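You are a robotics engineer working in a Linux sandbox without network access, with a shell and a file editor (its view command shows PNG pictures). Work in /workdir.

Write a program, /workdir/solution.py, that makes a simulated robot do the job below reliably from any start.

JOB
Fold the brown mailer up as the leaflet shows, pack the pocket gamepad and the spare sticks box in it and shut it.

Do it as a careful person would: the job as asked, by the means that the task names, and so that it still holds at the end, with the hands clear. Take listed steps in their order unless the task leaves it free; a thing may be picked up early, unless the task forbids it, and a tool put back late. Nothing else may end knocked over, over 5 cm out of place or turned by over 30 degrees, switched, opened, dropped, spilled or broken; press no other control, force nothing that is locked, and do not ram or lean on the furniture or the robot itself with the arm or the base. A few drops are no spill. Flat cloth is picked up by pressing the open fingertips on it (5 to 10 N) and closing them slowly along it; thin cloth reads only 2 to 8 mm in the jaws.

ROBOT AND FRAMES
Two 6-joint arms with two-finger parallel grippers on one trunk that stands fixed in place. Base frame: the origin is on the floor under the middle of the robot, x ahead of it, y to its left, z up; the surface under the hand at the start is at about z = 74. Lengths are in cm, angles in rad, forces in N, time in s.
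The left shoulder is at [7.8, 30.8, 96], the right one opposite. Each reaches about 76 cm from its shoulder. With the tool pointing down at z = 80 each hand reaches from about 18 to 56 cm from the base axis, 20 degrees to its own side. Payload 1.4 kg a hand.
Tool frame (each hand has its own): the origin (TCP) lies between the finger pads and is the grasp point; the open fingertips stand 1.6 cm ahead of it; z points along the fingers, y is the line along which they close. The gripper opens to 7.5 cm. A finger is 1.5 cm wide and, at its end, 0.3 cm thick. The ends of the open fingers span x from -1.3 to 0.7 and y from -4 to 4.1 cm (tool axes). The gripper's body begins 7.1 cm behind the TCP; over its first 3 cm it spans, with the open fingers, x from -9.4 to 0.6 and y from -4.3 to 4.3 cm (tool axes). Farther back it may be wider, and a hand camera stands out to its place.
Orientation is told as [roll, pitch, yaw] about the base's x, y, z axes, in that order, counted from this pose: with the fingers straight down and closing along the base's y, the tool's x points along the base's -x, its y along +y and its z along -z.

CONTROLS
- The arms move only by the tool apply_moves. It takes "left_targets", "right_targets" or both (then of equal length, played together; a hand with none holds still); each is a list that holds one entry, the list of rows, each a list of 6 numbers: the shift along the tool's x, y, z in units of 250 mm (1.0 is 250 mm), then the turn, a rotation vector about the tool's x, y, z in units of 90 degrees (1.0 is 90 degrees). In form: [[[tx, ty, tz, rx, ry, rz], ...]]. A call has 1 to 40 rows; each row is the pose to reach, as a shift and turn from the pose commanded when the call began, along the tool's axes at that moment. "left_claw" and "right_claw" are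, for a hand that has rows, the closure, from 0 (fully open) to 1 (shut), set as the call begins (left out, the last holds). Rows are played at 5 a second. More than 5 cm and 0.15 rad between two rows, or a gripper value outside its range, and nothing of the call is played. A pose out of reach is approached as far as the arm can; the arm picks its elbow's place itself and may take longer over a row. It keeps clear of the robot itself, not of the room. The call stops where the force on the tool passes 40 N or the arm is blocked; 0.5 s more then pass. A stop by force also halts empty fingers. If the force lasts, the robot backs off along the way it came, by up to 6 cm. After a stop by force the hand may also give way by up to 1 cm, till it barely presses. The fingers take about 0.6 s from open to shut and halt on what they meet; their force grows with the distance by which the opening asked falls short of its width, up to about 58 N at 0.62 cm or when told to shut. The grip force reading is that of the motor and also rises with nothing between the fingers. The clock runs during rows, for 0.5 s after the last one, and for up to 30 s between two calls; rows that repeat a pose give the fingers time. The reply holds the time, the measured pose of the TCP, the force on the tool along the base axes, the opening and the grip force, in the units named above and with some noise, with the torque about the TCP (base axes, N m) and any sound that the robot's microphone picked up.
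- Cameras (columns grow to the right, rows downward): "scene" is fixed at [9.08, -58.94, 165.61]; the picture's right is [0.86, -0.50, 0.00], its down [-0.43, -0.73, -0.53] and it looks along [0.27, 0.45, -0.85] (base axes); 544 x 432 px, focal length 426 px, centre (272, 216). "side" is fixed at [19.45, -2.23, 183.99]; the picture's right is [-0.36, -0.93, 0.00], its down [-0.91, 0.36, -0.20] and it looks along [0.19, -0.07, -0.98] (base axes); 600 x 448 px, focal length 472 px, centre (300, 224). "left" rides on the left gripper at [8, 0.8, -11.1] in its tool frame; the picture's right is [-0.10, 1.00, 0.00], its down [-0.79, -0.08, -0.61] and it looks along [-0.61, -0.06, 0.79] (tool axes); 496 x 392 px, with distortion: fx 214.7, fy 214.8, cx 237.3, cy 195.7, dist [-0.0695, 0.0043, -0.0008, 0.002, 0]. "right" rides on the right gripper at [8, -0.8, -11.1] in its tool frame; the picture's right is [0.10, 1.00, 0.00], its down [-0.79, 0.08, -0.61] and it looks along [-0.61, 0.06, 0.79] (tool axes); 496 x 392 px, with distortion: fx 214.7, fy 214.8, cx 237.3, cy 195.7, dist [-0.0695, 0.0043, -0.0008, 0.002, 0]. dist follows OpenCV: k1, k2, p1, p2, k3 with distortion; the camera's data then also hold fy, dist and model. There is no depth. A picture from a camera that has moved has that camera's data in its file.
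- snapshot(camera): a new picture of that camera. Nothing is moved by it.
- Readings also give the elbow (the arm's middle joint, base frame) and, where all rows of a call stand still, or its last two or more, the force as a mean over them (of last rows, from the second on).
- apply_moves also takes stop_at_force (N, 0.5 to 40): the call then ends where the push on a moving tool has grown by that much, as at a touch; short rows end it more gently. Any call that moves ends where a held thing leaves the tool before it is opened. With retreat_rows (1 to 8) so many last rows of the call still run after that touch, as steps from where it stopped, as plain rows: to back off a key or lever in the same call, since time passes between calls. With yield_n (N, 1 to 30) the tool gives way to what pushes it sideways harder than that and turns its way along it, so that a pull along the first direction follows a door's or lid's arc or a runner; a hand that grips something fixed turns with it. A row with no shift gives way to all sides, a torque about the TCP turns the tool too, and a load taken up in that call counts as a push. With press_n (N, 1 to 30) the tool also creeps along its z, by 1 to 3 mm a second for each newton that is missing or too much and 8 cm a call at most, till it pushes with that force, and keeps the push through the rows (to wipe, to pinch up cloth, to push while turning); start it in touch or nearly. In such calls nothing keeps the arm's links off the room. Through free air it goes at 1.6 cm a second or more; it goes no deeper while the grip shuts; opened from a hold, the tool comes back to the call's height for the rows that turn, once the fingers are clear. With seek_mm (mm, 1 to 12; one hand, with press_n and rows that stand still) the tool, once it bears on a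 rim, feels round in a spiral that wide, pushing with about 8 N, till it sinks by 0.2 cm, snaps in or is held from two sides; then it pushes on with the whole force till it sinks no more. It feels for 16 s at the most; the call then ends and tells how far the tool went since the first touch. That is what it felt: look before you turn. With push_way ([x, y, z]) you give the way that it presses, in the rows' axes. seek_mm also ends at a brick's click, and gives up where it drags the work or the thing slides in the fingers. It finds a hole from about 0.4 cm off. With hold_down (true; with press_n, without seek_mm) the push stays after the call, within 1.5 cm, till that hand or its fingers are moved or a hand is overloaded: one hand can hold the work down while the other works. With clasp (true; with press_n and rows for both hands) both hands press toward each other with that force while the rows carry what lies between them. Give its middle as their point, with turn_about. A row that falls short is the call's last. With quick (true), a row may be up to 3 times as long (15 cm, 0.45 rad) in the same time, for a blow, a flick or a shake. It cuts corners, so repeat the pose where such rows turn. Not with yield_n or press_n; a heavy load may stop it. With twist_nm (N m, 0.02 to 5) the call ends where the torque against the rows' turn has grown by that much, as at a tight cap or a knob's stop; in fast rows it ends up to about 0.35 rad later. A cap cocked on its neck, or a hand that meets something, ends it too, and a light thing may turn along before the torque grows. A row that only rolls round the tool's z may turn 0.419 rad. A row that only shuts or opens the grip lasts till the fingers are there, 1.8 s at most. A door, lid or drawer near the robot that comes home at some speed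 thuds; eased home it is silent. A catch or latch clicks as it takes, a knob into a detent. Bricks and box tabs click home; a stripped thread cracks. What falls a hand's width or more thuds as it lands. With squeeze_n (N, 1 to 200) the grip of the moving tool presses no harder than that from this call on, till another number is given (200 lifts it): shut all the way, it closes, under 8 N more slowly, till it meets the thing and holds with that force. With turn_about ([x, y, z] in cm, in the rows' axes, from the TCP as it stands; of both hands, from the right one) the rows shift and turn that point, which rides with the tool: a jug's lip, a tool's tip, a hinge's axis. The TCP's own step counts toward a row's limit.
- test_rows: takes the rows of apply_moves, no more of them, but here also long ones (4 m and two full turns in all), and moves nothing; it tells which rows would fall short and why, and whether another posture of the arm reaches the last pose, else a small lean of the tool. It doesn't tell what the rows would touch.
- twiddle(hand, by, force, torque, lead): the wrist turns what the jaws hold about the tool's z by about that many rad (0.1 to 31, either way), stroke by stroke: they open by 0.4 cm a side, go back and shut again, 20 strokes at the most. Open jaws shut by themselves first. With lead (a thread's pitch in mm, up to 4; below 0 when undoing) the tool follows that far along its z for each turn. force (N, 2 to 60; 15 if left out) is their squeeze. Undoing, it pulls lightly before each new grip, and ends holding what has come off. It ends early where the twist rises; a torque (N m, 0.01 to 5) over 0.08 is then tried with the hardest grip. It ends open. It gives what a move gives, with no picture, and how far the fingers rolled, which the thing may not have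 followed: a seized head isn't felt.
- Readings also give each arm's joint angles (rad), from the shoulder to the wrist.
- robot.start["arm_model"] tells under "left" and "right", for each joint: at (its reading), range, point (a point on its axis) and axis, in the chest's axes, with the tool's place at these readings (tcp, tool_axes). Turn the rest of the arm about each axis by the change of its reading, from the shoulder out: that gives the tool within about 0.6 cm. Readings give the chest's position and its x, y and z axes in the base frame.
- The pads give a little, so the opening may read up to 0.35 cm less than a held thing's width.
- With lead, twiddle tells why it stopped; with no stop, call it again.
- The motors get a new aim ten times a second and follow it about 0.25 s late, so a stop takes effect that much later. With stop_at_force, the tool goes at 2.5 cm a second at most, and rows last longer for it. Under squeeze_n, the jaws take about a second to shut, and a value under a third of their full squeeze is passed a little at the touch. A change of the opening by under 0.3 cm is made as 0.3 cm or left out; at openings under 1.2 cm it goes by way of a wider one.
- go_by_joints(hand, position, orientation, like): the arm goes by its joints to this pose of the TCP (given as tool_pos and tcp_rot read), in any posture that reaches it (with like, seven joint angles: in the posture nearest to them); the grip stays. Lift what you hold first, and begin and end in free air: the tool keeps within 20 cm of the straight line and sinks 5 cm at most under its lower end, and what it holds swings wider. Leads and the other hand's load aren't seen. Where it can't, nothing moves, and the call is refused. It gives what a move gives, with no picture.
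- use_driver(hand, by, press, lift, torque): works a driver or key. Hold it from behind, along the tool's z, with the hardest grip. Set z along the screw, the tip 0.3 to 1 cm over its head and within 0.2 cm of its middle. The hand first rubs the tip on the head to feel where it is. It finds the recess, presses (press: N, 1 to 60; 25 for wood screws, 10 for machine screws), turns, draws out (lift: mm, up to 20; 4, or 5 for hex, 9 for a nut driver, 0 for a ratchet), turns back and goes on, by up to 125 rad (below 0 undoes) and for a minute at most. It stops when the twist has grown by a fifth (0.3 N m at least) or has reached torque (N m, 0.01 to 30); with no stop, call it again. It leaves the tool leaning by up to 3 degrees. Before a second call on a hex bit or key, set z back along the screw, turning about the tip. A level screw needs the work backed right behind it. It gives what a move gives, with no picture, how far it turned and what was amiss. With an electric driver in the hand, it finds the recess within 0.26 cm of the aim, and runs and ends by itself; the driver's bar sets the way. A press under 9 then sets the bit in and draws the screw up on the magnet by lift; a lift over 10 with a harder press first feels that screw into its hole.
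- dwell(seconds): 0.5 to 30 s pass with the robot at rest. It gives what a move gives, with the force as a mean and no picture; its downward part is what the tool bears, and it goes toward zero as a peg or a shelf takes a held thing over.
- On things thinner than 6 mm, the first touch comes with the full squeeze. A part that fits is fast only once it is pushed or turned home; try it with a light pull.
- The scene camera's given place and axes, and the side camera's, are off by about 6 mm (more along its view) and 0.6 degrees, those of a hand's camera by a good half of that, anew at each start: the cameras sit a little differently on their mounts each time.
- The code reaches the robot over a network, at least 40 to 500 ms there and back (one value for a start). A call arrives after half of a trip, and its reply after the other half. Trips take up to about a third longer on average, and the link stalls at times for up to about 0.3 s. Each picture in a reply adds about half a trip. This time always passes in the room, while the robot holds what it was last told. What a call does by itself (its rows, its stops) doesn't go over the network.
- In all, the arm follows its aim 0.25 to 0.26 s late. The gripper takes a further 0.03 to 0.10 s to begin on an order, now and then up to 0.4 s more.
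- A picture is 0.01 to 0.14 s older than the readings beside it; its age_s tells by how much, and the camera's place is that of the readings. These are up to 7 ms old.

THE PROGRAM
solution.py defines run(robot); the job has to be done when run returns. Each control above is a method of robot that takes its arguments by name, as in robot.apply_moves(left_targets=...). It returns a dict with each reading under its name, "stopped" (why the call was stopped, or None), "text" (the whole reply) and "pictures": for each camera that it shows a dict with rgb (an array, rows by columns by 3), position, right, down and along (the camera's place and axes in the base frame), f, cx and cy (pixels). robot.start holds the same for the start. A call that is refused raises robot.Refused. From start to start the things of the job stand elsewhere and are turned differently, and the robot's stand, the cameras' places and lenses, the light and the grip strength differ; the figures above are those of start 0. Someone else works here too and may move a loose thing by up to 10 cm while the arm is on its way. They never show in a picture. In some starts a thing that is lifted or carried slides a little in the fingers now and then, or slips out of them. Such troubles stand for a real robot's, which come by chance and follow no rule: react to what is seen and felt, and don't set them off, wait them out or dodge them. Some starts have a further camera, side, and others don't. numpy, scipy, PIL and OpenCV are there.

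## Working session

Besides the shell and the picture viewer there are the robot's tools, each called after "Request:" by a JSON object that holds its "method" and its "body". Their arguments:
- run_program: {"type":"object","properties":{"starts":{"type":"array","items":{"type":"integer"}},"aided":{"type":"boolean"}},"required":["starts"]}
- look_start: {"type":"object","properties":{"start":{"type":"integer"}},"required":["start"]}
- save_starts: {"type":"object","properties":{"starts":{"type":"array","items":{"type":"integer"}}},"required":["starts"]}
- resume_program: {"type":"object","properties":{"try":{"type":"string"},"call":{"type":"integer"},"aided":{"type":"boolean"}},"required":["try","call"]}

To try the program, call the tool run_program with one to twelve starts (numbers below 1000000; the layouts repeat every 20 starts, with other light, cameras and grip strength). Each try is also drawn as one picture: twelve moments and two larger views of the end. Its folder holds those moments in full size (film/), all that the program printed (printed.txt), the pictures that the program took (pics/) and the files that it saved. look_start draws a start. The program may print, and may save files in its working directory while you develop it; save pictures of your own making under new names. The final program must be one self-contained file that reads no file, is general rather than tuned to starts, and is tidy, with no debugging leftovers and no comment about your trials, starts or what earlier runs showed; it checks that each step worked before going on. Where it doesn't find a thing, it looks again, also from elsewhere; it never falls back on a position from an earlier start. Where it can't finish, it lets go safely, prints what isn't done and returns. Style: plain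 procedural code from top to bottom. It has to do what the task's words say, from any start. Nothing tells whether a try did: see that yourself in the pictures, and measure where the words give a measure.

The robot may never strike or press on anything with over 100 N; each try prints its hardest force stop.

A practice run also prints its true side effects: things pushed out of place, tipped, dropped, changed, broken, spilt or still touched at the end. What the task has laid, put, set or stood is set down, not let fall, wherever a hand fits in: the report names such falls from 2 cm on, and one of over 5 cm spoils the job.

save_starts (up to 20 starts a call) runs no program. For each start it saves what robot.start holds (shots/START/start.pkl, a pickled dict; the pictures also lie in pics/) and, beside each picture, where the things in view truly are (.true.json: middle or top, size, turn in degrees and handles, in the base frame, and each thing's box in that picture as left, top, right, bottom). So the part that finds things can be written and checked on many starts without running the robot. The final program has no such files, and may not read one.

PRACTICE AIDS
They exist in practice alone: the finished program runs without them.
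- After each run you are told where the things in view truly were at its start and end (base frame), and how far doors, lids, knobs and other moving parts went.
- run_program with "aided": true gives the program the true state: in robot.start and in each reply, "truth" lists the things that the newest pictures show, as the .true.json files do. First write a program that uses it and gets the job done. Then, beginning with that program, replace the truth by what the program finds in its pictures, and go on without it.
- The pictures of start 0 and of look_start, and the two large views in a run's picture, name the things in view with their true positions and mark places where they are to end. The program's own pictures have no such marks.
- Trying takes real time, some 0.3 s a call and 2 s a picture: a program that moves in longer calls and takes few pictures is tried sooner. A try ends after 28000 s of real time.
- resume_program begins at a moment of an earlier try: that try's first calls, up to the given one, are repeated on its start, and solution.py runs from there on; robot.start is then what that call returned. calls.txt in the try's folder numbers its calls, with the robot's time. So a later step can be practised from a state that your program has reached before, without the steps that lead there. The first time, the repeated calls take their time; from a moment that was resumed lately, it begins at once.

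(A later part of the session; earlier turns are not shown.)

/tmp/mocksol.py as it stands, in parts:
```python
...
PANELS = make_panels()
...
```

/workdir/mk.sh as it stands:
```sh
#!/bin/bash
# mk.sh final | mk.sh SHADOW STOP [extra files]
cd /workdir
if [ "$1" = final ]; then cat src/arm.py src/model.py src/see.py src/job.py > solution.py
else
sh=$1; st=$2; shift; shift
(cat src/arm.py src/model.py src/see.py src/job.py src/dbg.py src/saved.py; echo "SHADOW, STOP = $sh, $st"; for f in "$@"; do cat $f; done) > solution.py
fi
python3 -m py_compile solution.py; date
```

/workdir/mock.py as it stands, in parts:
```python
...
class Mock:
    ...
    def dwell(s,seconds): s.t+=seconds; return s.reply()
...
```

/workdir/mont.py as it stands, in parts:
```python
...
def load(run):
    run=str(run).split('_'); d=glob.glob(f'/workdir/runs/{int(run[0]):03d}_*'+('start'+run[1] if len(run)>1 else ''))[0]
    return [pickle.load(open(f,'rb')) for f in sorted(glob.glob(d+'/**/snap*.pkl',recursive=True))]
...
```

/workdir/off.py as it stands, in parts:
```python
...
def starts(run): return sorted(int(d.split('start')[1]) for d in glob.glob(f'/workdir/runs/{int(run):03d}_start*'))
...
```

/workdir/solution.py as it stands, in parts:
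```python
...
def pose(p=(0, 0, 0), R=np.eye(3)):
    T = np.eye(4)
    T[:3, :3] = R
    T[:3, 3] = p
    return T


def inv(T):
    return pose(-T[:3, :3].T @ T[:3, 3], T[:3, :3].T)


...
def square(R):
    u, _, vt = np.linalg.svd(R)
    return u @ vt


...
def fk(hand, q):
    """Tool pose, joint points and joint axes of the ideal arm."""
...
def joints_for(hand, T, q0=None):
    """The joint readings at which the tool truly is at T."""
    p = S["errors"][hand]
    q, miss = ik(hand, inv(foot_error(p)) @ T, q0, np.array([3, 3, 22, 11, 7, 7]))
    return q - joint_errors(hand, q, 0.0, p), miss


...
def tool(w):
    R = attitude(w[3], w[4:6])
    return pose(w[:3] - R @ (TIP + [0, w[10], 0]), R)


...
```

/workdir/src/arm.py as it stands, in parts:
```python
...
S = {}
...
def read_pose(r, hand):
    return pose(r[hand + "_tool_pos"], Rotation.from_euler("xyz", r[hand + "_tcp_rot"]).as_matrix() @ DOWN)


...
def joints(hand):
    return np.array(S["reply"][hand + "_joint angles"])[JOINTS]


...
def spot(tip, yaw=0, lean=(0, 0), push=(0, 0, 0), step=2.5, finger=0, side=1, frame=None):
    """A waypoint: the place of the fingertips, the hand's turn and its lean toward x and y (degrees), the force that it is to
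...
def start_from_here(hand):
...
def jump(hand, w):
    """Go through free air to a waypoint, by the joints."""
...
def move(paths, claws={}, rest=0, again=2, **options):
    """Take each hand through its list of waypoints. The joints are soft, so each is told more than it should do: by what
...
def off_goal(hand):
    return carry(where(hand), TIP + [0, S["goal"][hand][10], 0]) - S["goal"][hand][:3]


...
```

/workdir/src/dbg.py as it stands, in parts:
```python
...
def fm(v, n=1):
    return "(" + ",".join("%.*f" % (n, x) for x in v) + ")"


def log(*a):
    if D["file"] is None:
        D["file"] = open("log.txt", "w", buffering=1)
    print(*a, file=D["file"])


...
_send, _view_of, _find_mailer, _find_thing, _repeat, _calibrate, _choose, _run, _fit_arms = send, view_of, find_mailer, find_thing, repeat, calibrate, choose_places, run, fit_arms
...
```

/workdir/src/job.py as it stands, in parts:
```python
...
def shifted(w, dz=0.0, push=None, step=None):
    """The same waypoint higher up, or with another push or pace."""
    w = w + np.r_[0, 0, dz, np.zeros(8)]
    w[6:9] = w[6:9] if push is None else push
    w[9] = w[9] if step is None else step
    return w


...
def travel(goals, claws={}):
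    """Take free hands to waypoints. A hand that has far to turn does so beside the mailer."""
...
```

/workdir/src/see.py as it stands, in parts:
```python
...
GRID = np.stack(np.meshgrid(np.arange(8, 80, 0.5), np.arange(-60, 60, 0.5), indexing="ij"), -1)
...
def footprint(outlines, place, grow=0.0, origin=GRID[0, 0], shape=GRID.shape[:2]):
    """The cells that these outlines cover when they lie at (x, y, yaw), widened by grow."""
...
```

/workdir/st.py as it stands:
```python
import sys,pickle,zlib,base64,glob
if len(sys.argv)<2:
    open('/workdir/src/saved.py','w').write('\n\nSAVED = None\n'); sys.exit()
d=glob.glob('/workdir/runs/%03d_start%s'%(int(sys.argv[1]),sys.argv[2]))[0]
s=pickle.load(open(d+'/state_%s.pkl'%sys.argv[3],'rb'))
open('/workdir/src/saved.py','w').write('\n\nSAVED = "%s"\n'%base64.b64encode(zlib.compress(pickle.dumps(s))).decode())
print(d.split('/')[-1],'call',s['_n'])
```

View /workdir/t/a.png

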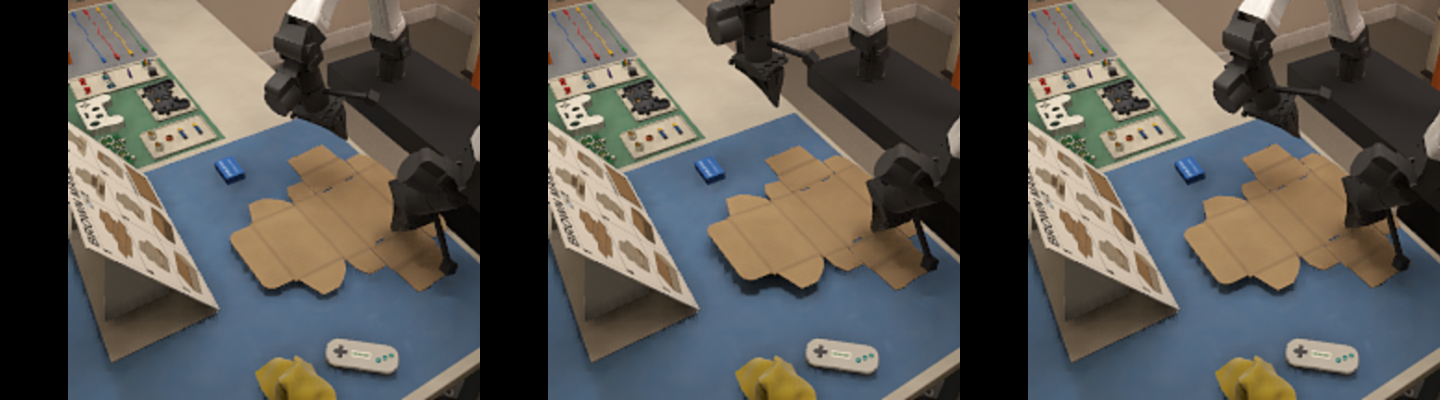

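```bash
cd /workdir; cat > t/x1.py <<'EOF'


def do_job():
    hand = "right"
    def rep(tag):
        log(tag, "off", fm(off_goal(hand)), "q-aim", fm(np.degrees(joints(hand) - S["aim"][hand]), 2), "way", fm(S["way"][hand], 0))
    def ease(path, parts):
        a, b = ([S["goal"][hand]] + path)[-2:]
        n = np.ceil(np.linalg.norm((b - a)[:3]) / b[9] - 0.05)
        out = path[:-1]
        for f in parts:
            out.append(b + (a - b) * f / n)
            out[-1][9] = b[9]
        return out + [b]
    home = spot((4, 20, 17), 75, side=-1)
    travel({hand: home}, {hand: 1})
    for goal in (spot((23.6, 9.75, 3.5), 80, (3, 3), side=-1), spot((4, 11, 3.5), -90, (0, 0), side=-1)):
        if goal[3] > 0 and goal[3] > 85 or abs(goal[3] - S["goal"][hand][3]) > 60:
            home = spot((-2, 23, 15), -90, side=-1)
            travel({hand: home})
        for name in ("plain", "ease", "slow", "easeall"):
            for k in range(3):
                move({hand: [home + np.r_[2 * k, 0, 0, np.zeros(8)]]})
                path = [shifted(goal, 7), shifted(goal, 2.5)]
                if name == "ease":
                    path = ease(path, (1, 0.45, 0.15))
                if name == "slow":
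                    path = [shifted(goal, 7), shifted(goal, 2.5, step=0.8)]
                if name == "easeall":
                    path = ease(path[:1], (1, 0.45, 0.15)) + [shifted(goal, 6.5), shifted(goal, 3.6, step=1.5), shifted(goal, 2.5, step=0.4)]
                move({hand: path})
                rep(name)
                if k == 0:
                    S["reply"] = S["robot"].dwell(seconds=1)
                    rep("   dwell")
                    move({hand: [shifted(goal, 0, step=0.6)]})
                    rep("   lower")
EOF
python3 st.py 69 5 5; ./mk.sh 1 6 t/x1.py
```

```text
069_start5 call 92
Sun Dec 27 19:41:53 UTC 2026
```

Request:
{"method": "resume_program", "body": {"try": "069_start5", "call": 92, "aided": false}}

```text
start 5: the program ran to its end; ended at 128 s after 10 calls; force stops 0; side effects: none; picture: runs/070_start5/film.png
truly, at the start (base frame, cm): brown mailer middle [34.6, -3.9, 74.1], turned -81.0 degrees; pocket gamepad middle [52.9, 24.1, 74.8], turned 139.0 degrees; brown mailer inside top [35.0, -3.8, 74.3], turned -81.0 degrees; spare sticks box middle [51.3, -30.2, 75.0], turned -90.0 degrees; battery cell middle [51.3, -49.4, 74.9], turned -90.0 degrees; brown mailer left inner wall middle [31.7, 15.8, 74.1], turned to 0.0 degrees (shut 90.0, open 0.0); brown mailer right inner wall middle [37.6, -23.6, 74.1], turned to 0.0 degrees (shut 90.0, open 0.0); battery cell middle [55.3, -49.4, 74.9], turned -90.0 degrees; brown mailer left wall top middle [32.2, 12.4, 74.1], turned to 0.0 degrees (shut 90.0, open 0.0); brown mailer right wall top middle [37.1, -20.2, 74.1], turned to 0.0 degrees (shut 90.0, open 0.0); inner parts tray middle [56.5, -49.4, 74.4], turned -90.0 degrees; brown mailer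 right front ear middle [27.8, -17.0, 74.1], turned to -0.0 degrees (shut 90.0, open 0.0); lower shell middle [53.0, -67.0, 75.8], turned -90.0 degrees; speaker middle [58.7, -49.4, 74.9], turned -90.0 degrees; brown mailer right outer wall middle [36.6, -16.7, 74.1], turned to -0.0 degrees (shut 90.0, open 0.0); brown mailer left outer wall middle [32.7, 9.0, 74.1], turned to -0.0 degrees (shut 90.0, open 0.0)
truly, at the end (base frame, cm): brown mailer middle [31.6, -3.6, 75.0], turned -87.0 degrees; pocket gamepad middle [52.9, 24.1, 74.8], turned 139.0 degrees; brown mailer inside top [32.0, -3.6, 75.1], turned -87.0 degrees; spare sticks box middle [51.3, -30.2, 75.0], turned -90.0 degrees; brown mailer right inner wall middle [32.5, -23.5, 75.0], turned to 0.0 degrees (shut 90.0, open 0.0); brown mailer left inner wall middle [30.7, 16.3, 75.0], turned to -0.0 degrees (shut 90.0, open 0.0); brown mailer right wall top middle [32.3, -20.1, 75.0], turned to 0.5 degrees (shut 90.0, open 0.0); brown mailer left wall top middle [30.8, 12.9, 75.0], turned to 0.3 degrees (shut 90.0, open 0.0); brown mailer left outer wall middle [31.0, 9.4, 75.0], turned to -0.0 degrees (shut 90.0, open 0.0); brown mailer right outer wall middle [32.2, -16.6, 75.0], turned to -0.0 degrees (shut 90.0, open 0.0); brown mailer left front ear middle [22.5, 8.0, 76.2], turned to 0.0 degrees (shut 90.0, open 0.0); brown mailer right front ear middle [23.6, -16.0, 76.3], turned to 1.3 degrees (shut 90.0, open 0.0); brown mailer left back ear middle [39.6, 8.8, 74.2], turned to 0.0 degrees (shut 90.0, open 0.0); brown mailer right back ear middle [40.7, -15.2, 74.2], turned to -0.3 degrees (shut 90.0, open 0.0); brown mailer left lid wing middle [48.5, 8.2, 74.2], turned to 0.0 degrees (shut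 90.0, open 0.0); brown mailer right lid wing middle [49.5, -13.8, 74.3], turned to 0.1 degrees (shut 90.0, open 0.0)
truly, parts that move: brown mailer left inner wall turns from 90 (shut) to 0 (open) degrees: 0 at the start, 0 to 0 on the way, -0 at the end; brown mailer right inner wall turns from 90 (shut) to 0 (open) degrees: 0 at the start, 0 to 0 on the way, 0 at the end; brown mailer left wall top turns from 90 (shut) to 0 (open) degrees: 0 at the start, 0 to 0.3 on the way, 0.3 at the end; brown mailer right wall top turns from 90 (shut) to 0 (open) degrees: 0 at the start, 0 to 0.5 on the way, 0.5 at the end; brown mailer right front ear turns from 90 (shut) to 0 (open) degrees: -0 at the start, -0 to 2.1 on the way, 1.3 at the end; brown mailer right outer wall turns from 90 (shut) to 0 (open) degrees: -0 at the start, -0 to 2.2 on the way, -0 at the end; brown mailer left outer wall turns from 90 (shut) to 0 (open) degrees: -0 at the start, -0 to -0 on the way, -0 at the end; brown mailer left front ear turns from 90 (shut) to 0 (open) degrees: -0 at the start, -0 to -0 on the way, 0 at the end
The job isn't done: stopped in row 13 (right hand): the arm was blocked; the commanded pose is now the measured one
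```

```bash
cd /workdir; grep -E "q-aim" runs/070_*/log.txt
```

```text
plain off (-0.2,0.1,1.2) q-aim (0.20,1.93,-6.40,4.60,-0.17,-0.27) way (1,1,-1,0,1,-1)
   dwell off (-0.5,0.0,-0.6) q-aim (0.20,4.33,-7.43,4.83,-0.17,-0.27) way (1,1,-1,0,1,-1)
   lower off (-0.6,0.1,0.2) q-aim (0.20,2.58,-5.28,3.72,-0.52,-0.20) way (1,1,-1,1,1,1)
```

```bash
cd /workdir; cat off.py; cat > t/x2.py <<'EOF'
import sys; sys.path.insert(0,'/workdir')
import pickle,glob,numpy as np
import solution as s
from solution import *
for run in ('069_start5','069_start3'):
    L=[pickle.load(open(f,'rb')) for f in sorted(glob.glob(f'/workdir/runs/{run}/snap*.pkl'))]
    S.update(L[-1]['S'])
    M={}
    for d in L[:20]:
        h=d['cam']; p=d['pic']
        T=inv(fk(h,d['q'])[0])@pose(p['position'],square(np.array([p['right'],p['down'],p['along']]).T))
        M.setdefault(h,T)
        print(h[0], np.round(T[:3,3]-M[h][:3,3],2), np.round(np.degrees(d['q']-d['S']['told'][h]),2), np.round(np.degrees(d['q']))) if h=='right' else 0
    S['box']=np.array([31.7,-3.6,2.5])
    for z in (10.5,6,3.5,0.8):
        q,m=joints_for('right',tool(spot((23.6,9.75,z),80,(3,3),side=-1)))
        print(z,np.degrees(q).round(1),round(m,2))
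    print(np.degrees(S['arm']['right']['range']).T.round(), S['errors']['right'].round(2))
EOF
python3 t/x2.py; grep -v q-aim runs/070_start5/log.txt | cut -c1-200
```

```text
import sys; sys.path.insert(0,'/workdir')
import pickle,glob,time,numpy as np,cv2
import solution as P
from solution import *
def snaps(run,start):
    d=glob.glob(f'/workdir/runs/{int(run):03d}_start{start}')[0]
    return [s for s in (pickle.load(open(f,'rb')) for f in sorted(glob.glob(d+'/snap*.pkl'))) if 'q' in s]
def starts(run): return sorted(int(d.split('start')[1]) for d in glob.glob(f'/workdir/runs/{int(run):03d}_start*'))
def use(s):
    S.clear(); S.update(pickle.loads(pickle.dumps(s['S']))); S['tint']={h:(t[0],t[-1]) for h,t in S['tint'].items()}; S['reply']={h+'_joint angles':np.insert(S['told'][h],2,0) for h in HANDS}
def view(s): return P._view_of(s['cam'],s['pic'],s['q'],s['lean'],s['opening'][s['cam']])
def mont(ims,cols,sc=1,out='/workdir/t/a.png'):
    ims=[cv2.resize(i,None,fx=sc,fy=sc,interpolation=cv2.INTER_AREA if sc<1 else cv2.INTER_CUBIC) for i in ims]
    while len(ims)%cols: ims.append(np.zeros_like(ims[0]))
    cv2.imwrite(out,np.vstack([np.hstack(ims[i:i+cols]) for i in range(0,len(ims),cols)]))
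r [0. 0. 0.] [-0.04 -0.49 -0.5   0.38  0.24 -0.44] [24.  9. 96. 74. 90. 24.]
r [-0.02 -0.    0.04] [ 0.11 -0.65  0.36  0.33  0.15 -0.53] [31. 28. 93. 60. 90. 23.]
r [-0.03  0.03  0.  ] [ 0.03 -0.65 -0.48  0.13 -0.6   0.1 ] [ 58.  30. 102.  50. 113.   0.]
r [-0.03 -0.   -0.01] [ 0.16  0.71 -0.26  0.29  0.55  0.26] [ 30.  14. 124.  29.  69. -55.]
r [ 0.03 -0.02 -0.01] [ 0.19 -0.81  0.6   0.53  0.68 -0.34] [ 24.  27. 113.  12.  68.  -3.]
r [-0.06 -0.01  0.01] [ 0.07 -0.88  0.44  0.03 -0.53  0.58] [ 17.  51.  73.  77.  71. -21.]
r [ 0.   -0.09  0.01] [ 0.3   0.77 -0.67  0.32  0.79 -0.54] [  7.  17. 133.  21.  62.  20.]
r [-0.03 -0.07 -0.  ] [-0.1  -0.46  0.53 -0.27 -0.59 -0.37] [ 33.  25. 106.  47.  84.  95.]
r [-0.01 -0.02  0.01] [ 0.09  0.9   0.45 -0.52  0.61  0.3 ] [ -5.  17. 105.  57.  72. -14.]
r [-0.   -0.06  0.02] [ 0.28 -1.17 -0.8   0.8  -0.03 -0.85] [ -2.  10. 112.  56.  73.  -6.]
10.5 [12.5 70.8 23.5 81.5 83.1 78.7] 0.66
6 [13.4 75.2 23.5 81.6 86.1 86.8] 0.11
3.5 [14.2 77.6 23.5 81.6 88.3 92.5] 0.26
0.8 [15.2 80.1 23.5 81.6 90.9 99.7] 0.71
[[-148.  -88.    2.  -88.    2. -118.]
 [ 173.  118.  175.   88.  178.  118.]] [-0.    0.01  0.15 -4.65 -1.48  3.14  0.    0.05  0.07  0.48  0.74  0.1   0.16  0.03  0.01  0.02  0.06  0.01 -1.36 -0.77  0.31 -0.42 -1.14 -0.02 -0.05 -0.08  0.09 -0.01  0.    0.  ]
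r [0. 0. 0.] [-0.03  0.93 -0.61 -0.42  0.12 -0.43] [24. 11. 96. 73. 90. 24.]
r [-0.03 -0.05  0.  ] [ 0.05 -0.92  0.77  0.03  0.07 -0.45] [33. 25. 96. 58. 90. 41.]
r [-0.04  0.01 -0.03] [ 0.21 -0.69  0.62 -0.51 -0.31  0.56] [ 58.  40.  86.  63. 111.  19.]
r [-0.03 -0.05  0.02] [ 0.02  0.92 -0.63  0.42  0.52  0.33] [ 37.  11. 128.  21.  75. -32.]
r [ 0.04 -0.07 -0.02] [ 0.11 -0.7   0.52  0.32 -0.5  -0.44] [ 27.  22. 121.   3.  76.  13.]
r [-0.04 -0.05  0.  ] [ 0.11 -0.97  0.86 -0.45  0.58  0.36] [17. 42. 91. 64. 67. -6.]
r [ 0.02 -0.11  0.03] [ 0.18  0.51 -0.45  0.16 -0.48 -0.37] [ 15.   5. 149.   5.  68.  47.]
r [ 0.01 -0.03 -0.03] [-0.1  -0.92  1.07 -0.6  -0.6  -0.3 ] [ 36.  24. 107.  45.  84. 111.]
r [ 0.02 -0.06  0.01] [ 0.35  0.65 -0.54 -0.59  1.    0.63] [  0.  -5. 127.  47.  76.  12.]
r [ 0.   -0.05 -0.  ] [-0.17  0.25  0.09  0.99 -0.26 -1.2 ] [ -2.   4. 119.  52.  72.   2.]
10.5 [11.2 70.7 24.1 79.1 79.4 76.6] 1.58
6 [13.  72.4 28.7 79.2 85.4 93.1] 0.04
3.5 [13.  76.8 25.6 79.2 85.5 92.9] 0.03
0.8 [13.7 80.2 24.1 79.3 87.3 97.4] 0.31
[[-148.  -88.    2.  -88.    2. -118.]
 [ 173.  118.  175.   88.  178.  118.]] [ 0.05  0.28 -0.46 -2.29  0.49 -1.66  0.    0.02  0.06  0.59  0.67  0.1   0.19  0.07  0.04  0.03  0.05  0.01 -0.82  0.15  0.2  -0.13 -0.74  0.01  0.02 -0.05 -0.17  0.    0.06  0.05]
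2 114 travel:703<do_job:1573   | r(3.8,-19.7,17.5) off(-0.2,0.3,0.5) F(-4,-1,-2) w0.00 
3 115 do_job:1580<run:1356   | r(3.9,-19.7,17.6) off(-0.1,0.3,0.6) F(-2,-1,-0) w0.00 
4 118 do_job:1588<run:1356   | r(23.4,-9.6,7.2) off(-0.2,0.1,1.2) F(-2,-0,2) w0.00 
6 121 do_job:1593<run:1356   | r(23.0,-9.6,3.7) off(-0.6,0.1,0.2) F(1,-0,-0) w0.00 
7 125 do_job:1580<run:1356   | r(6.1,-19.9,18.3) off(0.0,0.0,0.0) F(-4,-0,-2) w0.00 stopped in row 13 (right hand): the arm was blocked; the commanded pose is now the measured one
9 127 let_go:728<withdraw:1268   | r(4.4,-20.0,16.7) off(0.0,0.0,0.0) F(-3,0,-3) w1.49 stopped in row 2 (right hand): the arm was blocked; the commanded pose is now the measured one
END 128.4
```

```bash
cd /workdir; cat > t/x1.py <<'EOF'


def do_job():
    hand = "right"
    def rep(tag):
        log(tag, "t %.1f" % S["reply"]["time_s"], "off", fm(off_goal(hand)), "q-told", fm(np.degrees(joints(hand) - S["told"][hand]), 1), "q", fm(np.degrees(joints(hand)), 0),
            "cart", fm(read_pose(S["reply"], hand)[:3, 3] - fk(hand, S["told"][hand])[0][:3, 3]), "F", fm(S["reply"]["right_contact_force"], 0))
    def go(tag, path, n=2):
        try:
            move({hand: path})
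        except Failed as why:
            log("q-told FAILED", S["reply"]["text"].replace("\n", " | ")[:700])
        rep(tag)
        for _ in range(n):
            S["reply"] = S["robot"].dwell(seconds=0.5)
            rep("    dwell")
    home = spot((4, 20, 17), 75, side=-1)
    travel({hand: home}, {hand: 1})
    rep("home")
    for X in (17, 21, 23.6):
        goal = spot((X, 9.75, 3.5), 80, (3, 3), side=-1)
        go("out %.0f" % X, [shifted(goal, 7), shifted(goal, 2.5)], 3)
        go("home", [home], 2)
    goal = spot((23.6, 9.75, 3.5), 80, (3, 3), side=-1)
    go("slow out", [shifted(goal, 7, step=1.5), shifted(goal, 2.5, step=0.7)], 2)
    go("slow home", [shifted(home, step=1.2)], 1)
    goal = spot((23.6, 9.75, 3.5), 80, (12, 3), side=-1)
    go("lean out", [shifted(goal, 7), shifted(goal, 2.5)], 2)
    go("home", [home], 1)
EOF
./mk.sh 1 6 t/x1.py
```

```text
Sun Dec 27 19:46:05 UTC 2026
```

Request:
{"method": "resume_program", "body": {"try": "069_start5", "call": 92, "aided": false}}

```text
start 5: the program ran to its end; ended at 169 s after 33 calls; force stops 0; side effects: none; picture: runs/071_start5/film.png
truly, at the start (base frame, cm): brown mailer middle [34.6, -3.9, 74.1], turned -81.0 degrees; pocket gamepad middle [52.9, 24.1, 74.8], turned 139.0 degrees; brown mailer inside top [35.0, -3.8, 74.3], turned -81.0 degrees; spare sticks box middle [51.3, -30.2, 75.0], turned -90.0 degrees; battery cell middle [51.3, -49.4, 74.9], turned -90.0 degrees; brown mailer left inner wall middle [31.7, 15.8, 74.1], turned to 0.0 degrees (shut 90.0, open 0.0); brown mailer right inner wall middle [37.6, -23.6, 74.1], turned to 0.0 degrees (shut 90.0, open 0.0); battery cell middle [55.3, -49.4, 74.9], turned -90.0 degrees; brown mailer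 left wall top middle [32.2, 12.4, 74.1], turned to 0.0 degrees (shut 90.0, open 0.0); brown mailer right wall top middle [37.1, -20.2, 74.1], turned to 0.0 degrees (shut 90.0, open 0.0); inner parts tray middle [56.5, -49.4, 74.4], turned -90.0 degrees; brown mailer right front ear middle [27.8, -17.0, 74.1], turned to -0.0 degrees (shut 90.0, open 0.0); lower shell middle [53.0, -67.0, 75.8], turned -90.0 degrees; speaker middle [58.7, -49.4, 74.9], turned -90.0 degrees; brown mailer right outer wall middle [36.6, -16.7, 74.1], turned to -0.0 degrees (shut 90.0, open 0.0); brown mailer left outer wall middle [32.7, 9.0, 74.1], turned to -0.0 degrees (shut 90.0, open 0.0)
truly, at the end (base frame, cm): brown mailer middle [31.6, -3.6, 75.0], turned -87.0 degrees; pocket gamepad middle [52.9, 24.1, 74.8], turned 139.0 degrees; brown mailer inside top [32.0, -3.6, 75.1], turned -87.0 degrees; spare sticks box middle [51.3, -30.2, 75.0], turned -90.0 degrees; brown mailer right inner wall middle [32.5, -23.5, 75.0], turned to 0.0 degrees (shut 90.0, open 0.0); brown mailer right wall top middle [32.3, -20.1, 75.0], turned to 0.5 degrees (shut 90.0, open 0.0); brown mailer left inner wall middle [30.7, 16.3, 75.0], turned to -0.0 degrees (shut 90.0, open 0.0); brown mailer left wall top middle [30.8, 12.9, 75.0], turned to 0.3 degrees (shut 90.0, open 0.0); brown mailer right outer wall middle [32.2, -16.6, 75.0], turned to -0.0 degrees (shut 90.0, open 0.0); brown mailer left outer wall middle [31.0, 9.4, 75.0], turned to -0.0 degrees (shut 90.0, open 0.0); brown mailer right back ear middle [40.7, -15.2, 74.2], turned to -0.3 degrees (shut 90.0, open 0.0); brown mailer right front ear middle [23.6, -16.0, 76.3], turned to 1.3 degrees (shut 90.0, open 0.0); brown mailer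 left front ear middle [22.5, 8.0, 76.2], turned to 0.0 degrees (shut 90.0, open 0.0); brown mailer left back ear middle [39.6, 8.8, 74.2], turned to 0.0 degrees (shut 90.0, open 0.0); brown mailer right lid wing middle [49.5, -13.8, 74.3], turned to 0.1 degrees (shut 90.0, open 0.0); brown mailer left lid wing middle [48.5, 8.2, 74.2], turned to 0.0 degrees (shut 90.0, open 0.0)
truly, parts that move: brown mailer left inner wall turns from 90 (shut) to 0 (open) degrees: 0 at the start, 0 to 0 on the way, -0 at the end; brown mailer right inner wall turns from 90 (shut) to 0 (open) degrees: 0 at the start, 0 to 0 on the way, 0 at the end; brown mailer left wall top turns from 90 (shut) to 0 (open) degrees: 0 at the start, 0 to 0.3 on the way, 0.3 at the end; brown mailer right wall top turns from 90 (shut) to 0 (open) degrees: 0 at the start, 0 to 0.5 on the way, 0.5 at the end; brown mailer right front ear turns from 90 (shut) to 0 (open) degrees: -0 at the start, -0 to 1.3 on the way, 1.3 at the end; brown mailer right outer wall turns from 90 (shut) to 0 (open) degrees: -0 at the start, -0 to -0 on the way, -0 at the end; brown mailer left outer wall turns from 90 (shut) to 0 (open) degrees: -0 at the start, -0 to -0 on the way, -0 at the end; brown mailer left front ear turns from 90 (shut) to 0 (open) degrees: 0 at the start, 0 to 0 on the way, 0 at the end
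The mailer is folded, packed and shut.
```

```bash
cd /workdir; grep -E "q-told" runs/071_*/log.txt
```

```text
home t 114.4 off (-0.2,0.4,0.7) q-told (0.0,-2.1,0.7,-0.2,-0.9,-0.6) q (5,15,99,70,91,74) cart (-0.3,0.2,0.8) F (-4,-1,-2)
out 17 t 117.0 off (0.1,0.2,1.1) q-told (-0.2,-2.4,0.1,0.4,0.3,-0.6) q (16,56,59,71,87,89) cart (0.4,-0.1,1.8) F (2,0,1)
    dwell t 118.0 off (0.1,0.2,1.1) q-told (-0.1,-2.4,0.1,0.4,0.3,-0.6) q (16,56,59,71,87,89) cart (0.4,-0.1,1.8) F (0,-1,2)
    dwell t 119.1 off (0.1,0.2,1.1) q-told (-0.1,-2.4,0.1,0.4,0.3,-0.6) q (16,56,59,71,87,89) cart (0.4,-0.1,1.8) F (-0,0,2)
    dwell t 120.1 off (0.1,0.2,1.1) q-told (-0.1,-2.4,0.1,0.4,0.3,-0.6) q (16,56,59,71,87,89) cart (0.3,-0.1,1.8) F (1,1,1)
home t 122.3 off (0.1,0.1,0.7) q-told (0.0,-0.0,-0.9,-0.1,-1.1,-0.0) q (5,15,99,70,90,74) cart (0.5,0.4,0.5) F (5,0,1)
    dwell t 123.4 off (-0.0,0.1,0.7) q-told (0.0,-0.0,-0.8,0.1,-1.1,-0.0) q (5,15,99,70,90,74) cart (0.4,0.4,0.4) F (2,1,0)
    dwell t 124.4 off (-0.0,0.1,0.7) q-told (0.0,-0.0,-0.8,0.1,-1.1,-0.0) q (5,15,99,70,90,74) cart (0.4,0.4,0.4) F (3,2,0)
out 21 t 127.2 off (0.3,0.1,1.8) q-told (-0.3,-3.0,0.8,-0.1,-0.7,-0.1) q (14,68,34,82,87,88) cart (0.5,0.1,2.2) F (5,1,1)
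    dwell t 128.2 off (-0.0,0.0,1.4) q-told (-0.3,-3.1,1.9,-0.4,-0.7,-0.1) q (14,68,35,82,87,88) cart (0.2,-0.0,1.8) F (2,-0,1)
    dwell t 129.3 off (-0.0,0.0,1.4) q-told (-0.3,-3.1,1.9,-0.4,-0.7,-0.1) q (14,68,35,82,87,88) cart (0.2,-0.0,1.8) F (-1,0,1)
    dwell t 130.3 off (-0.0,0.0,1.4) q-told (-0.3,-3.1,1.9,-0.4,-0.7,-0.1) q (14,68,35,82,87,88) cart (0.2,-0.0,1.8) F (-0,0,1)
home t 132.9 off (-0.2,0.2,0.1) q-told (0.2,0.4,-0.0,-0.6,-1.3,0.2) q (5,16,100,70,90,74) cart (0.3,0.5,-0.1) F (2,0,-0)
    dwell t 134.0 off (-0.4,0.2,-0.0) q-told (0.3,0.3,0.4,-0.6,-1.0,0.2) q (5,16,100,70,90,74) cart (0.0,0.4,-0.2) F (-1,1,-1)
    dwell t 135.0 off (-0.4,0.2,-0.0) q-told (0.3,0.3,0.4,-0.6,-1.0,0.2) q (5,16,100,70,90,74) cart (0.0,0.4,-0.2) F (-2,-0,-2)
out 24 t 138.1 off (-0.7,0.3,-0.5) q-told (-0.0,1.5,-3.0,2.9,-0.6,0.5) q (14,77,21,85,87,89) cart (-0.4,0.1,0.1) F (2,-0,-0)
    dwell t 139.1 off (-0.6,0.3,-0.9) q-told (-0.0,1.9,-3.1,2.4,-0.6,0.5) q (14,77,21,84,87,89) cart (-0.3,0.1,-0.2) F (6,1,-2)
    dwell t 140.2 off (-0.4,0.3,-0.9) q-told (-0.0,1.9,-3.1,2.0,-0.6,0.5) q (14,77,21,84,87,89) cart (-0.1,0.1,-0.3) F (6,1,-1)
    dwell t 141.2 off (-0.4,0.3,-0.9) q-told (-0.0,1.9,-3.0,2.0,-0.6,0.5) q (14,77,21,84,87,89) cart (-0.1,0.1,-0.3) F (4,1,-2)
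q-told FAILED time_s: 144.3 | left_tool_pos: [31.64, 18.77, 90.77] | left_tcp_rot: [-0.32, -0.145, 0.094] | left_contact_force: [-0.9, 0.0, -0.1] | left_torque: [0.0, 0.0, -0.03] | left_opening: 0.0 | left_grip_force: 37.2 | left_joint angles: [0.211, 0.009, 0.0, 2.131, 0.766, 1.311, 0.312] | left_elbow: [8.2, 29.49, 122.4] | right_tool_pos: [36.45, -23.22, 92.86] | right_tcp_rot: [-0.03, 0.004, -1.21] | right_contact_force: [-3.3, 0.2, -1.4] | right_torque: [0.0, -0.02, 0.03] | right_opening: 0.0 | right_grip_force: 39.1 | right_joint angles: [0.086, 0.232, 0.0, 1.772, 1.168, 1.576, 1.295] | right_elbow: [14.11, -29.31, 121.71] | right joints allow a turn about the tool's z of: [0.698, -3.491] | chest po
home t 144.3 off (0.0,0.0,0.0) q-told (0.0,0.0,0.0,0.0,0.0,0.0) q (5,13,102,67,90,74) cart (0.0,0.0,0.0) F (-3,0,-1)
    dwell t 145.3 off (-0.3,-0.0,0.0) q-told (0.0,0.0,-0.1,0.7,0.0,0.0) q (5,13,101,68,90,74) cart (-0.3,-0.0,0.1) F (-4,0,-1)
    dwell t 146.4 off (-0.3,-0.0,0.0) q-told (0.0,0.0,-0.1,0.7,0.0,0.0) q (5,13,101,68,90,74) cart (-0.3,-0.0,0.1) F (-4,-0,-2)
q-told FAILED time_s: 152.1 | left_tool_pos: [31.65, 18.79, 90.77] | left_tcp_rot: [-0.32, -0.145, 0.094] | left_contact_force: [-0.5, 0.0, 0.5] | left_torque: [-0.02, 0.04, 0.0] | left_opening: 0.0 | left_grip_force: 37.6 | left_joint angles: [0.211, 0.009, 0.0, 2.131, 0.766, 1.311, 0.312] | left_elbow: [8.2, 29.49, 122.4] | right_tool_pos: [54.71, -12.6, 80.87] | right_tcp_rot: [-0.054, 0.054, -1.316] | right_contact_force: [3.6, 1.0, -1.0] | right_torque: [0.0, 0.04, -0.02] | right_opening: 0.0 | right_grip_force: 38.8 | right_joint angles: [0.241, 1.351, 0.0, 0.349, 1.497, 1.517, 1.555] | right_elbow: [33.0, -23.41, 101.8] | right joints allow a turn about the tool's z of: [0.349, 0.0] | chest positio
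slow out t 152.1 off (0.0,0.0,0.0) q-told (0.0,0.0,0.0,0.0,0.0,0.0) q (14,77,20,86,87,89) cart (0.0,-0.0,0.0) F (4,1,-1)
    dwell t 153.2 off (0.2,0.0,0.2) q-told (0.0,0.0,-0.5,0.0,0.1,-0.1) q (14,77,19,86,87,89) cart (0.2,0.0,0.2) F (3,2,-0)
    dwell t 154.2 off (-0.0,-0.0,0.1) q-told (0.0,0.0,-0.1,0.1,0.0,-0.1) q (14,77,20,86,87,89) cart (0.0,-0.0,0.0) F (3,1,-1)
slow home t 159.0 off (-0.6,0.1,-0.2) q-told (0.4,-0.1,1.2,-1.1,-0.5,0.6) q (5,15,101,69,91,74) cart (-0.1,0.4,-0.4) F (-2,-0,-2)
    dwell t 160.1 off (-1.0,0.1,-0.4) q-told (0.4,-0.2,1.8,-0.9,-0.5,0.5) q (5,15,101,69,91,74) cart (-0.5,0.3,-0.6) F (-2,0,-2)
lean out t 163.0 off (-0.5,0.2,0.1) q-told (0.0,-0.1,-1.4,2.0,-0.2,0.3) q (13,75,23,83,85,90) cart (-0.3,0.0,0.7) F (-3,-2,1)
    dwell t 164.1 off (-0.4,0.2,-1.4) q-told (0.0,2.1,-2.5,1.5,-0.2,0.3) q (13,77,22,83,85,90) cart (-0.2,0.0,-0.7) F (7,2,-1)
    dwell t 165.1 off (-0.4,0.2,-1.5) q-told (0.0,2.1,-2.3,1.2,-0.2,0.3) q (13,77,23,83,85,90) cart (-0.2,0.1,-0.8) F (7,1,-1)
q-told FAILED time_s: 168.2 | left_tool_pos: [31.65, 18.78, 90.77] | left_tcp_rot: [-0.32, -0.145, 0.094] | left_contact_force: [-0.7, -0.2, 0.0] | left_torque: [0.01, -0.02, 0.02] | left_opening: 0.0 | left_grip_force: 37.2 | left_joint angles: [0.211, 0.009, 0.0, 2.131, 0.766, 1.311, 0.312] | left_elbow: [8.2, 29.49, 122.4] | right_tool_pos: [36.98, -23.17, 91.95] | right_tcp_rot: [-0.021, -0.002, -1.213] | right_contact_force: [-3.1, -0.5, -2.1] | right_torque: [-0.01, -0.09, -0.02] | right_opening: 0.0 | right_grip_force: 39.1 | right_joint angles: [0.087, 0.25, 0.0, 1.785, 1.127, 1.578, 1.3] | right_elbow: [14.51, -29.33, 121.62] | right joints allow a turn about the tool's z of: [0.698, -3.491] | ch
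home t 168.2 off (0.0,0.0,0.0) q-told (0.0,0.0,0.0,0.0,0.0,0.0) q (5,14,102,65,90,74) cart (-0.0,0.0,0.0) F (-3,-0,-2)
    dwell t 169.2 off (-0.1,-0.1,0.3) q-told (0.0,0.0,-0.7,1.1,0.1,0.0) q (5,14,102,66,91,74) cart (-0.1,-0.0,0.3) F (-3,1,-2)
```

```bash
cd /workdir; cat > t/x1.py <<'EOF'


def do_job():
    hand = "right"
    def probe(tag):
        q0 = S["told"][hand].copy()
        before = joints(hand) - q0
        d = np.radians([2, 3, -3, 3, 3, 3])
        e = []
        for s in (1, -1):
            _send({hand: [q0 - s * d * t for t in (0.5, 1, 1, 0.8, 0.6, 0.4, 0.25, 0.1, 0, 0)]}, {})
            e.append(joints(hand) - q0)
        bias = np.mean(e, 0)
        log("PROBE", tag, "before", fm(np.degrees(before)), "bias", fm(np.degrees(bias)), "fric", fm(np.degrees(e[1] - e[0]) / 2 * np.sign(d)),
            "cart", fm(fk(hand, q0 + bias)[0][:3, 3] - fk(hand, q0)[0][:3, 3]), S["reply"]["stopped"] or "")
    def go(path, claws={}):
        try:
            move({hand: path}, claws)
        except Failed as why:
            log("PROBE FAILED", why)
    home = spot((4, 20, 15), 0, side=-1)
    travel({hand: home})
    probe("as found")
    jump(hand, spot((12, 20, 8), 0, side=-1))
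    probe("jump down")
    jump(hand, home)
    probe("jump up")
    jump(hand, spot((0, 20, 25), 0, side=-1))
    jump(hand, home)
    start_from_here(hand)
    probe("jump down + here")
    jump(hand, home)
    probe("jump same")
    low = spot((8, 27, 0), -60, side=-1)
    go([shifted(low, 6), shifted(low, 1), shifted(low, 0, (0, 0, -20), 0.5)], {hand: 1})
    go([shifted(low, 0), shifted(low, 6), home])
    probe("after press")
    for X in (21, 23.6):
        goal = spot((X, 9.75, 3.5), 30, (3, 3), side=-1)
        go([shifted(goal, 7), shifted(goal, 2.5)])
        probe("out %d" % X) if X < 22 else 0
        go([home])
        probe("after reach %d" % X)
EOF
./mk.sh 1 6 t/x1.py
```

```text
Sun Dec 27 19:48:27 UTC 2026
```

Request:
{"method": "resume_program", "body": {"try": "069_start5", "call": 92, "aided": false}}

```text
start 5: the program ran to its end; ended at 176 s after 30 calls; force stops 1, the hardest at 40 N; side effects: none; picture: runs/072_start5/film.png
truly, at the start (base frame, cm): brown mailer middle [34.6, -3.9, 74.1], turned -81.0 degrees; pocket gamepad middle [52.9, 24.1, 74.8], turned 139.0 degrees; brown mailer inside top [35.0, -3.8, 74.3], turned -81.0 degrees; spare sticks box middle [51.3, -30.2, 75.0], turned -90.0 degrees; battery cell middle [51.3, -49.4, 74.9], turned -90.0 degrees; brown mailer left inner wall middle [31.7, 15.8, 74.1], turned to 0.0 degrees (shut 90.0, open 0.0); brown mailer right inner wall middle [37.6, -23.6, 74.1], turned to 0.0 degrees (shut 90.0, open 0.0); battery cell middle [55.3, -49.4, 74.9], turned -90.0 degrees; brown mailer left wall top middle [32.2, 12.4, 74.1], turned to 0.0 degrees (shut 90.0, open 0.0); brown mailer right wall top middle [37.1, -20.2, 74.1], turned to 0.0 degrees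 (shut 90.0, open 0.0); inner parts tray middle [56.5, -49.4, 74.4], turned -90.0 degrees; brown mailer right front ear middle [27.8, -17.0, 74.1], turned to -0.0 degrees (shut 90.0, open 0.0); lower shell middle [53.0, -67.0, 75.8], turned -90.0 degrees; speaker middle [58.7, -49.4, 74.9], turned -90.0 degrees; brown mailer right outer wall middle [36.6, -16.7, 74.1], turned to -0.0 degrees (shut 90.0, open 0.0); brown mailer left outer wall middle [32.7, 9.0, 74.1], turned to -0.0 degrees (shut 90.0, open 0.0)
truly, at the end (base frame, cm): brown mailer middle [31.6, -3.6, 75.0], turned -87.0 degrees; pocket gamepad middle [52.9, 24.1, 74.8], turned 139.0 degrees; brown mailer inside top [32.0, -3.6, 75.1], turned -87.0 degrees; spare sticks box middle [51.3, -30.2, 75.0], turned -90.0 degrees; brown mailer left inner wall middle [30.7, 16.3, 75.0], turned to -0.0 degrees (shut 90.0, open 0.0); brown mailer right inner wall middle [32.5, -23.5, 75.0], turned to 0.0 degrees (shut 90.0, open 0.0); brown mailer right wall top middle [32.3, -20.1, 75.0], turned to 0.5 degrees (shut 90.0, open 0.0); brown mailer left wall top middle [30.8, 12.9, 75.0], turned to 0.3 degrees (shut 90.0, open 0.0); brown mailer right outer wall middle [32.2, -16.6, 75.0], turned to -0.0 degrees (shut 90.0, open 0.0); brown mailer left outer wall middle [31.0, 9.4, 75.0], turned to -0.0 degrees (shut 90.0, open 0.0); brown mailer right back ear middle [40.7, -15.2, 74.2], turned to -0.3 degrees (shut 90.0, open 0.0); brown mailer left front ear middle [22.5, 8.0, 76.2], turned to 0.0 degrees (shut 90.0, open 0.0); brown mailer right front ear middle [23.6, -16.0, 76.3], turned to 1.3 degrees (shut 90.0, open 0.0); brown mailer left back ear middle [39.6, 8.8, 74.2], turned to 0.0 degrees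 (shut 90.0, open 0.0); brown mailer right lid wing middle [49.5, -13.8, 74.3], turned to 0.1 degrees (shut 90.0, open 0.0); brown mailer left lid wing middle [48.5, 8.2, 74.2], turned to 0.0 degrees (shut 90.0, open 0.0)
truly, parts that move: brown mailer left inner wall turns from 90 (shut) to 0 (open) degrees: 0 at the start, 0 to 0 on the way, -0 at the end; brown mailer right inner wall turns from 90 (shut) to 0 (open) degrees: 0 at the start, 0 to 0 on the way, 0 at the end; brown mailer left wall top turns from 90 (shut) to 0 (open) degrees: 0 at the start, 0 to 0.3 on the way, 0.3 at the end; brown mailer right wall top turns from 90 (shut) to 0 (open) degrees: 0 at the start, 0 to 0.5 on the way, 0.5 at the end; brown mailer right front ear turns from 90 (shut) to 0 (open) degrees: -0 at the start, -0 to 1.3 on the way, 1.3 at the end; brown mailer right outer wall turns from 90 (shut) to 0 (open) degrees: -0 at the start, -0 to -0 on the way, -0 at the end; brown mailer left outer wall turns from 90 (shut) to 0 (open) degrees: -0 at the start, -0 to -0 on the way, -0 at the end; brown mailer left front ear turns from 90 (shut) to 0 (open) degrees: 0 at the start, 0 to 0 on the way, 0 at the end
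The mailer is folded, packed and shut.
```

```bash
cd /workdir; grep -E "PROBE" runs/072_*/log.txt
```

```text
PROBE as found before (-0.3,-2.0,0.3,0.3,-0.9,-0.8) bias (0.1,-0.9,-0.5,0.6,-0.2,-0.4) fric (0.3,0.6,0.3,0.4,0.8,0.5) cart (0.1,0.1,0.6) 
PROBE jump down before (0.2,-0.6,0.7,0.7,0.6,0.3) bias (-0.1,0.2,0.1,-0.1,-0.0,-0.2) fric (0.3,1.2,0.7,0.5,0.7,0.5) cart (-0.0,-0.1,-0.2) 
PROBE jump up before (-0.2,0.5,-0.4,-1.0,0.7,-0.5) bias (-0.1,0.1,0.1,-0.1,-0.1,-0.1) fric (0.4,0.9,0.5,0.4,0.9,0.7) cart (-0.0,-0.0,-0.1) 
PROBE jump down + here before (0.0,0.0,0.0,0.0,0.0,0.0) bias (-0.5,0.6,0.3,-0.5,-0.5,-0.2) fric (0.3,1.1,0.7,0.7,0.9,0.6) cart (0.1,-0.1,-0.4) 
PROBE jump same before (0.2,1.3,-0.7,0.6,0.8,0.6) bias (-0.1,0.2,0.0,-0.0,-0.1,-0.0) fric (0.4,0.9,0.6,0.6,0.7,0.6) cart (-0.0,-0.0,-0.1) 
PROBE FAILED stopped in row 13 (right hand): the force on the tool passed its limit at 40 N (the readings are from after the stop); the commanded pose is now the measured one
PROBE after press before (-0.4,0.9,0.5,-0.8,0.0,-0.5) bias (-0.1,-0.1,0.5,-0.5,-0.2,-0.1) fric (0.3,0.7,0.5,0.5,0.7,0.5) cart (-0.0,-0.0,-0.2) 
PROBE out 21 before (-0.3,-0.8,1.0,0.5,-0.6,-0.7) bias (0.0,0.1,0.4,-0.2,-0.0,0.0) fric (0.3,0.3,0.7,0.3,0.7,0.4) cart (-0.1,-0.0,-0.2) 
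PROBE FAILED stopped in row 11 (right hand): the arm was blocked; the commanded pose is now the measured one
PROBE after reach 21 before (0.0,0.0,0.0,0.0,0.0,0.0) bias (-0.1,0.1,-1.1,1.1,0.2,-0.1) fric (0.2,0.9,0.9,0.7,0.8,0.5) cart (0.1,-0.1,0.4) 
PROBE FAILED the right hand can't reach [ 56. -12.  80.]
PROBE after reach 23 before (-0.2,-0.7,-0.8,0.7,0.2,-0.1) bias (-0.1,0.2,-1.4,1.2,-0.0,-0.0) fric (0.3,0.9,0.4,0.5,0.6,0.5) cart (0.2,0.0,0.5) 
```

```bash
cd /workdir; cat > t/x2.py <<'EOF'
from off import *
seen={}
for run in (59,68):
    for st in starts(run):
        f=glob.glob(f'/workdir/runs/{run:03d}_start{st}/state_1.pkl')
        if not f or st in seen: continue
        s=pickle.load(open(f[0],'rb')); seen[st]=1
        S.clear(); S.update(s)
        y=s['places'][0][1]
        room=[x for x in np.arange(24,34,0.5) if S["table"][footprint([PANELS["tuck"][3]], np.array([x, y, 0]))].all()]
        print(st,'edge',GRID[S['mat']][:,0].min(),'y %.1f'%y,'max',max(room,default=0),'box',S['box'].round(0))
EOF
PYTHONPATH=. python3 t/x2.py; cat mock.py | head -60
```

```text
import sys; sys.path.insert(0,'/workdir'); import plan
import os,pickle,numpy as np,io,contextlib,inspect,json,types
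P=types.ModuleType('P'); src=''.join(open('/workdir/src/%s.py'%f).read() for f in ('arm','model','see','job')); open('/tmp/mocksol.py','w').write(src)
exec(compile(src,'/tmp/mocksol.py','exec'),P.__dict__); globals().update({k:v for k,v in P.__dict__.items() if k[0]!='_'})
N=int(sys.argv[1]); 
T={}
for c in ('side','scene'):
    for t in json.load(open(f'/workdir/shots/{N}/pics/000_{c}.true.json'))['things']: T[t['name']]=t
BOX=np.array([*T['brown mailer']['centre'][:2],T['brown mailer']['yaw']+90])
ITEMS={k:np.array([*T[n]['centre'][:2],T[n]['yaw']]) for k,n in (('gamepad','pocket gamepad'),('sticks box','spare sticks box'))}
INBOX=set()
ideal={h:[] for h in HANDS}
_jf=P.joints_for
def jf(h,T,q0=None):
    q,m=_jf(h,T,q0)
    if sys._getframe(1).f_code.co_name in('move','jump'): ideal[h].append(q)
    return q,m
P.joints_for=jf
def calibrate():
    S['box']=BOX.copy(); cx=np.mean([ITEMS[k][0] for k in ITEMS]); cy=np.mean([ITEMS[k][1] for k in ITEMS])*0.5+BOX[1]*0.5+2
    S['free']=(abs(GRID[...,0]-cx+5)<22)&(abs(GRID[...,1]-cy)<40); S['table']=S['mat']=S['free']; S['views']=[]
    for h in HANDS: jump(h,beside(h))
P.calibrate=calibrate
_cp=P.choose_places
def cp():
    near,work,busy=_cp()
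    if 'W' in os.environ: work=np.array([float(v) for v in os.environ['W'].split(',')]); near[1]=work[1]
    return near,work,busy
P.choose_places=cp
P.photos=lambda hands:[]
P.find_mailer=lambda v,n:1.0
P.find_thing=lambda name,v,near=None,floor=0:(ITEMS[name].copy() if (name in INBOX)==(floor>0) else None)
_sd=P.set_down
def set_down(hand,w):
    name=S['taken'][1]; _sd(hand,w); print('set',name,ITEMS[name],'->',w[[0,1,3]].round(1)); ITEMS[name]=w[[0,1,3]]
    if w[2]>74.6: INBOX.add(name)
P.set_down=set_down
_take=P.take
def take(name):
    P.MOCK_W=THINGS[name]['width']; h=_take(name); P.MOCK_W=7.0; return h
P.take=take
P.withdraw=lambda:(_ for _ in ()).throw(RuntimeError('withdraw'))
class Mock:
    class Refused(Exception): pass
    def __init__(s):
        s.r0=pickle.load(open('/workdir/shots/12/start.pkl','rb')); s._n=1; s.t=0
        s.q={h:np.array(s.r0[h+'_joint angles'])[JOINTS] for h in HANDS}; s.open={h:7.5 for h in HANDS}; s.trace=[]; s.real=[]
        s.now=dict(s.q); s.start=dict(s.r0); s.was={h:False for h in HANDS}
    def extra(s):
        f=sys._getframe(2); who=[]
        while f and len(who)<3:
            if f.f_code.co_filename.endswith('mocksol.py') and f.f_code.co_name not in ('send','move','<listcomp>','repeat','fold','do_job','run'): who.append('%s:%d'%(f.f_code.co_name,f.f_lineno))
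            f=f.f_back
        return dict(holder=S['holder'],box=np.array(S['box']),angles=dict(S['angles']),who='<'.join(who),items={k:v.copy() for k,v in ITEMS.items() if k not in INBOX and not (S['taken'] and S['taken'][1]==k)},pushing={h:np.linalg.norm(S['goal'][h][6:9])>0 or s.was[h] for h in HANDS})
    def reply(s):
        s.was={h:np.linalg.norm(S['goal'][h][6:9])>0 for h in HANDS}
        r=dict(s.r0); r.update(time_s=s.t,text='',stopped=None); s._n+=1; s.t+=0.3
        for h in HANDS: r[h+'_joint angles']=np.insert(s.now[h],2,0); r[h+'_opening']=s.open[h]
        return r
    def flush(s,ex):Traceback (most recent call last):
  File "/workdir/t/x2.py", line 1, in <module>
    from off import *
  File "/workdir/off.py", line 2, in <module>
    import pickle,glob,time,numpy as np,cv2
ModuleNotFoundError: No module named 'cv2'
```

```bash
cd /workdir; sed -i '1i import sys; sys.path.insert(0,"/workdir")' t/x2.py; python3 t/x2.py
```

```text
0 edge 17.0 y -5.0 max 33.5 box [34. -6. 12.]
1 edge 22.0 y -2.4 max 33.5 box [ 38.  -2. -25.]
2 edge 12.5 y 3.6 max 29.0 box [ 27.  10. -13.]
4 edge 22.0 y 3.6 max 33.5 box [37.  8. -5.]
7 edge 12.5 y 0.6 max 27.0 box [24.  5. -7.]
9 edge 21.5 y -2.4 max 33.5 box [33. -3. 23.]
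10 edge 17.0 y 5.0 max 33.5 box [34. 17.  7.]
12 edge 17.0 y -2.5 max 32.5 box [33. -0.  2.]
13 edge 27.0 y 0.6 max 33.5 box [41.  5. -4.]
15 edge 12.5 y -2.4 max 26.5 box [28. -1. 32.]
16 edge 27.0 y 3.6 max 33.5 box [ 42.  11. -19.]
18 edge 17.0 y 0.6 max 33.5 box [ 28.   1. -35.]
3 edge 22.0 y -3.4 max 33.5 box [33. -3. -9.]
5 edge 22.0 y -3.4 max 33.5 box [35. -4.  9.]
6 edge 22.0 y -3.4 max 33.5 box [ 36.  -0. -13.]
8 edge 17.0 y -5.0 max 33.5 box [30. -8. 12.]
11 edge 17.0 y -5.0 max 33.0 box [ 29.  -5. -27.]
14 edge 17.0 y -0.4 max 32.5 box [32.  7. -9.]
17 edge 17.0 y 5.0 max 33.5 box [29. 13.  1.]
19 edge 22.0 y 2.6 max 33.5 box [33.  7.  6.]
```

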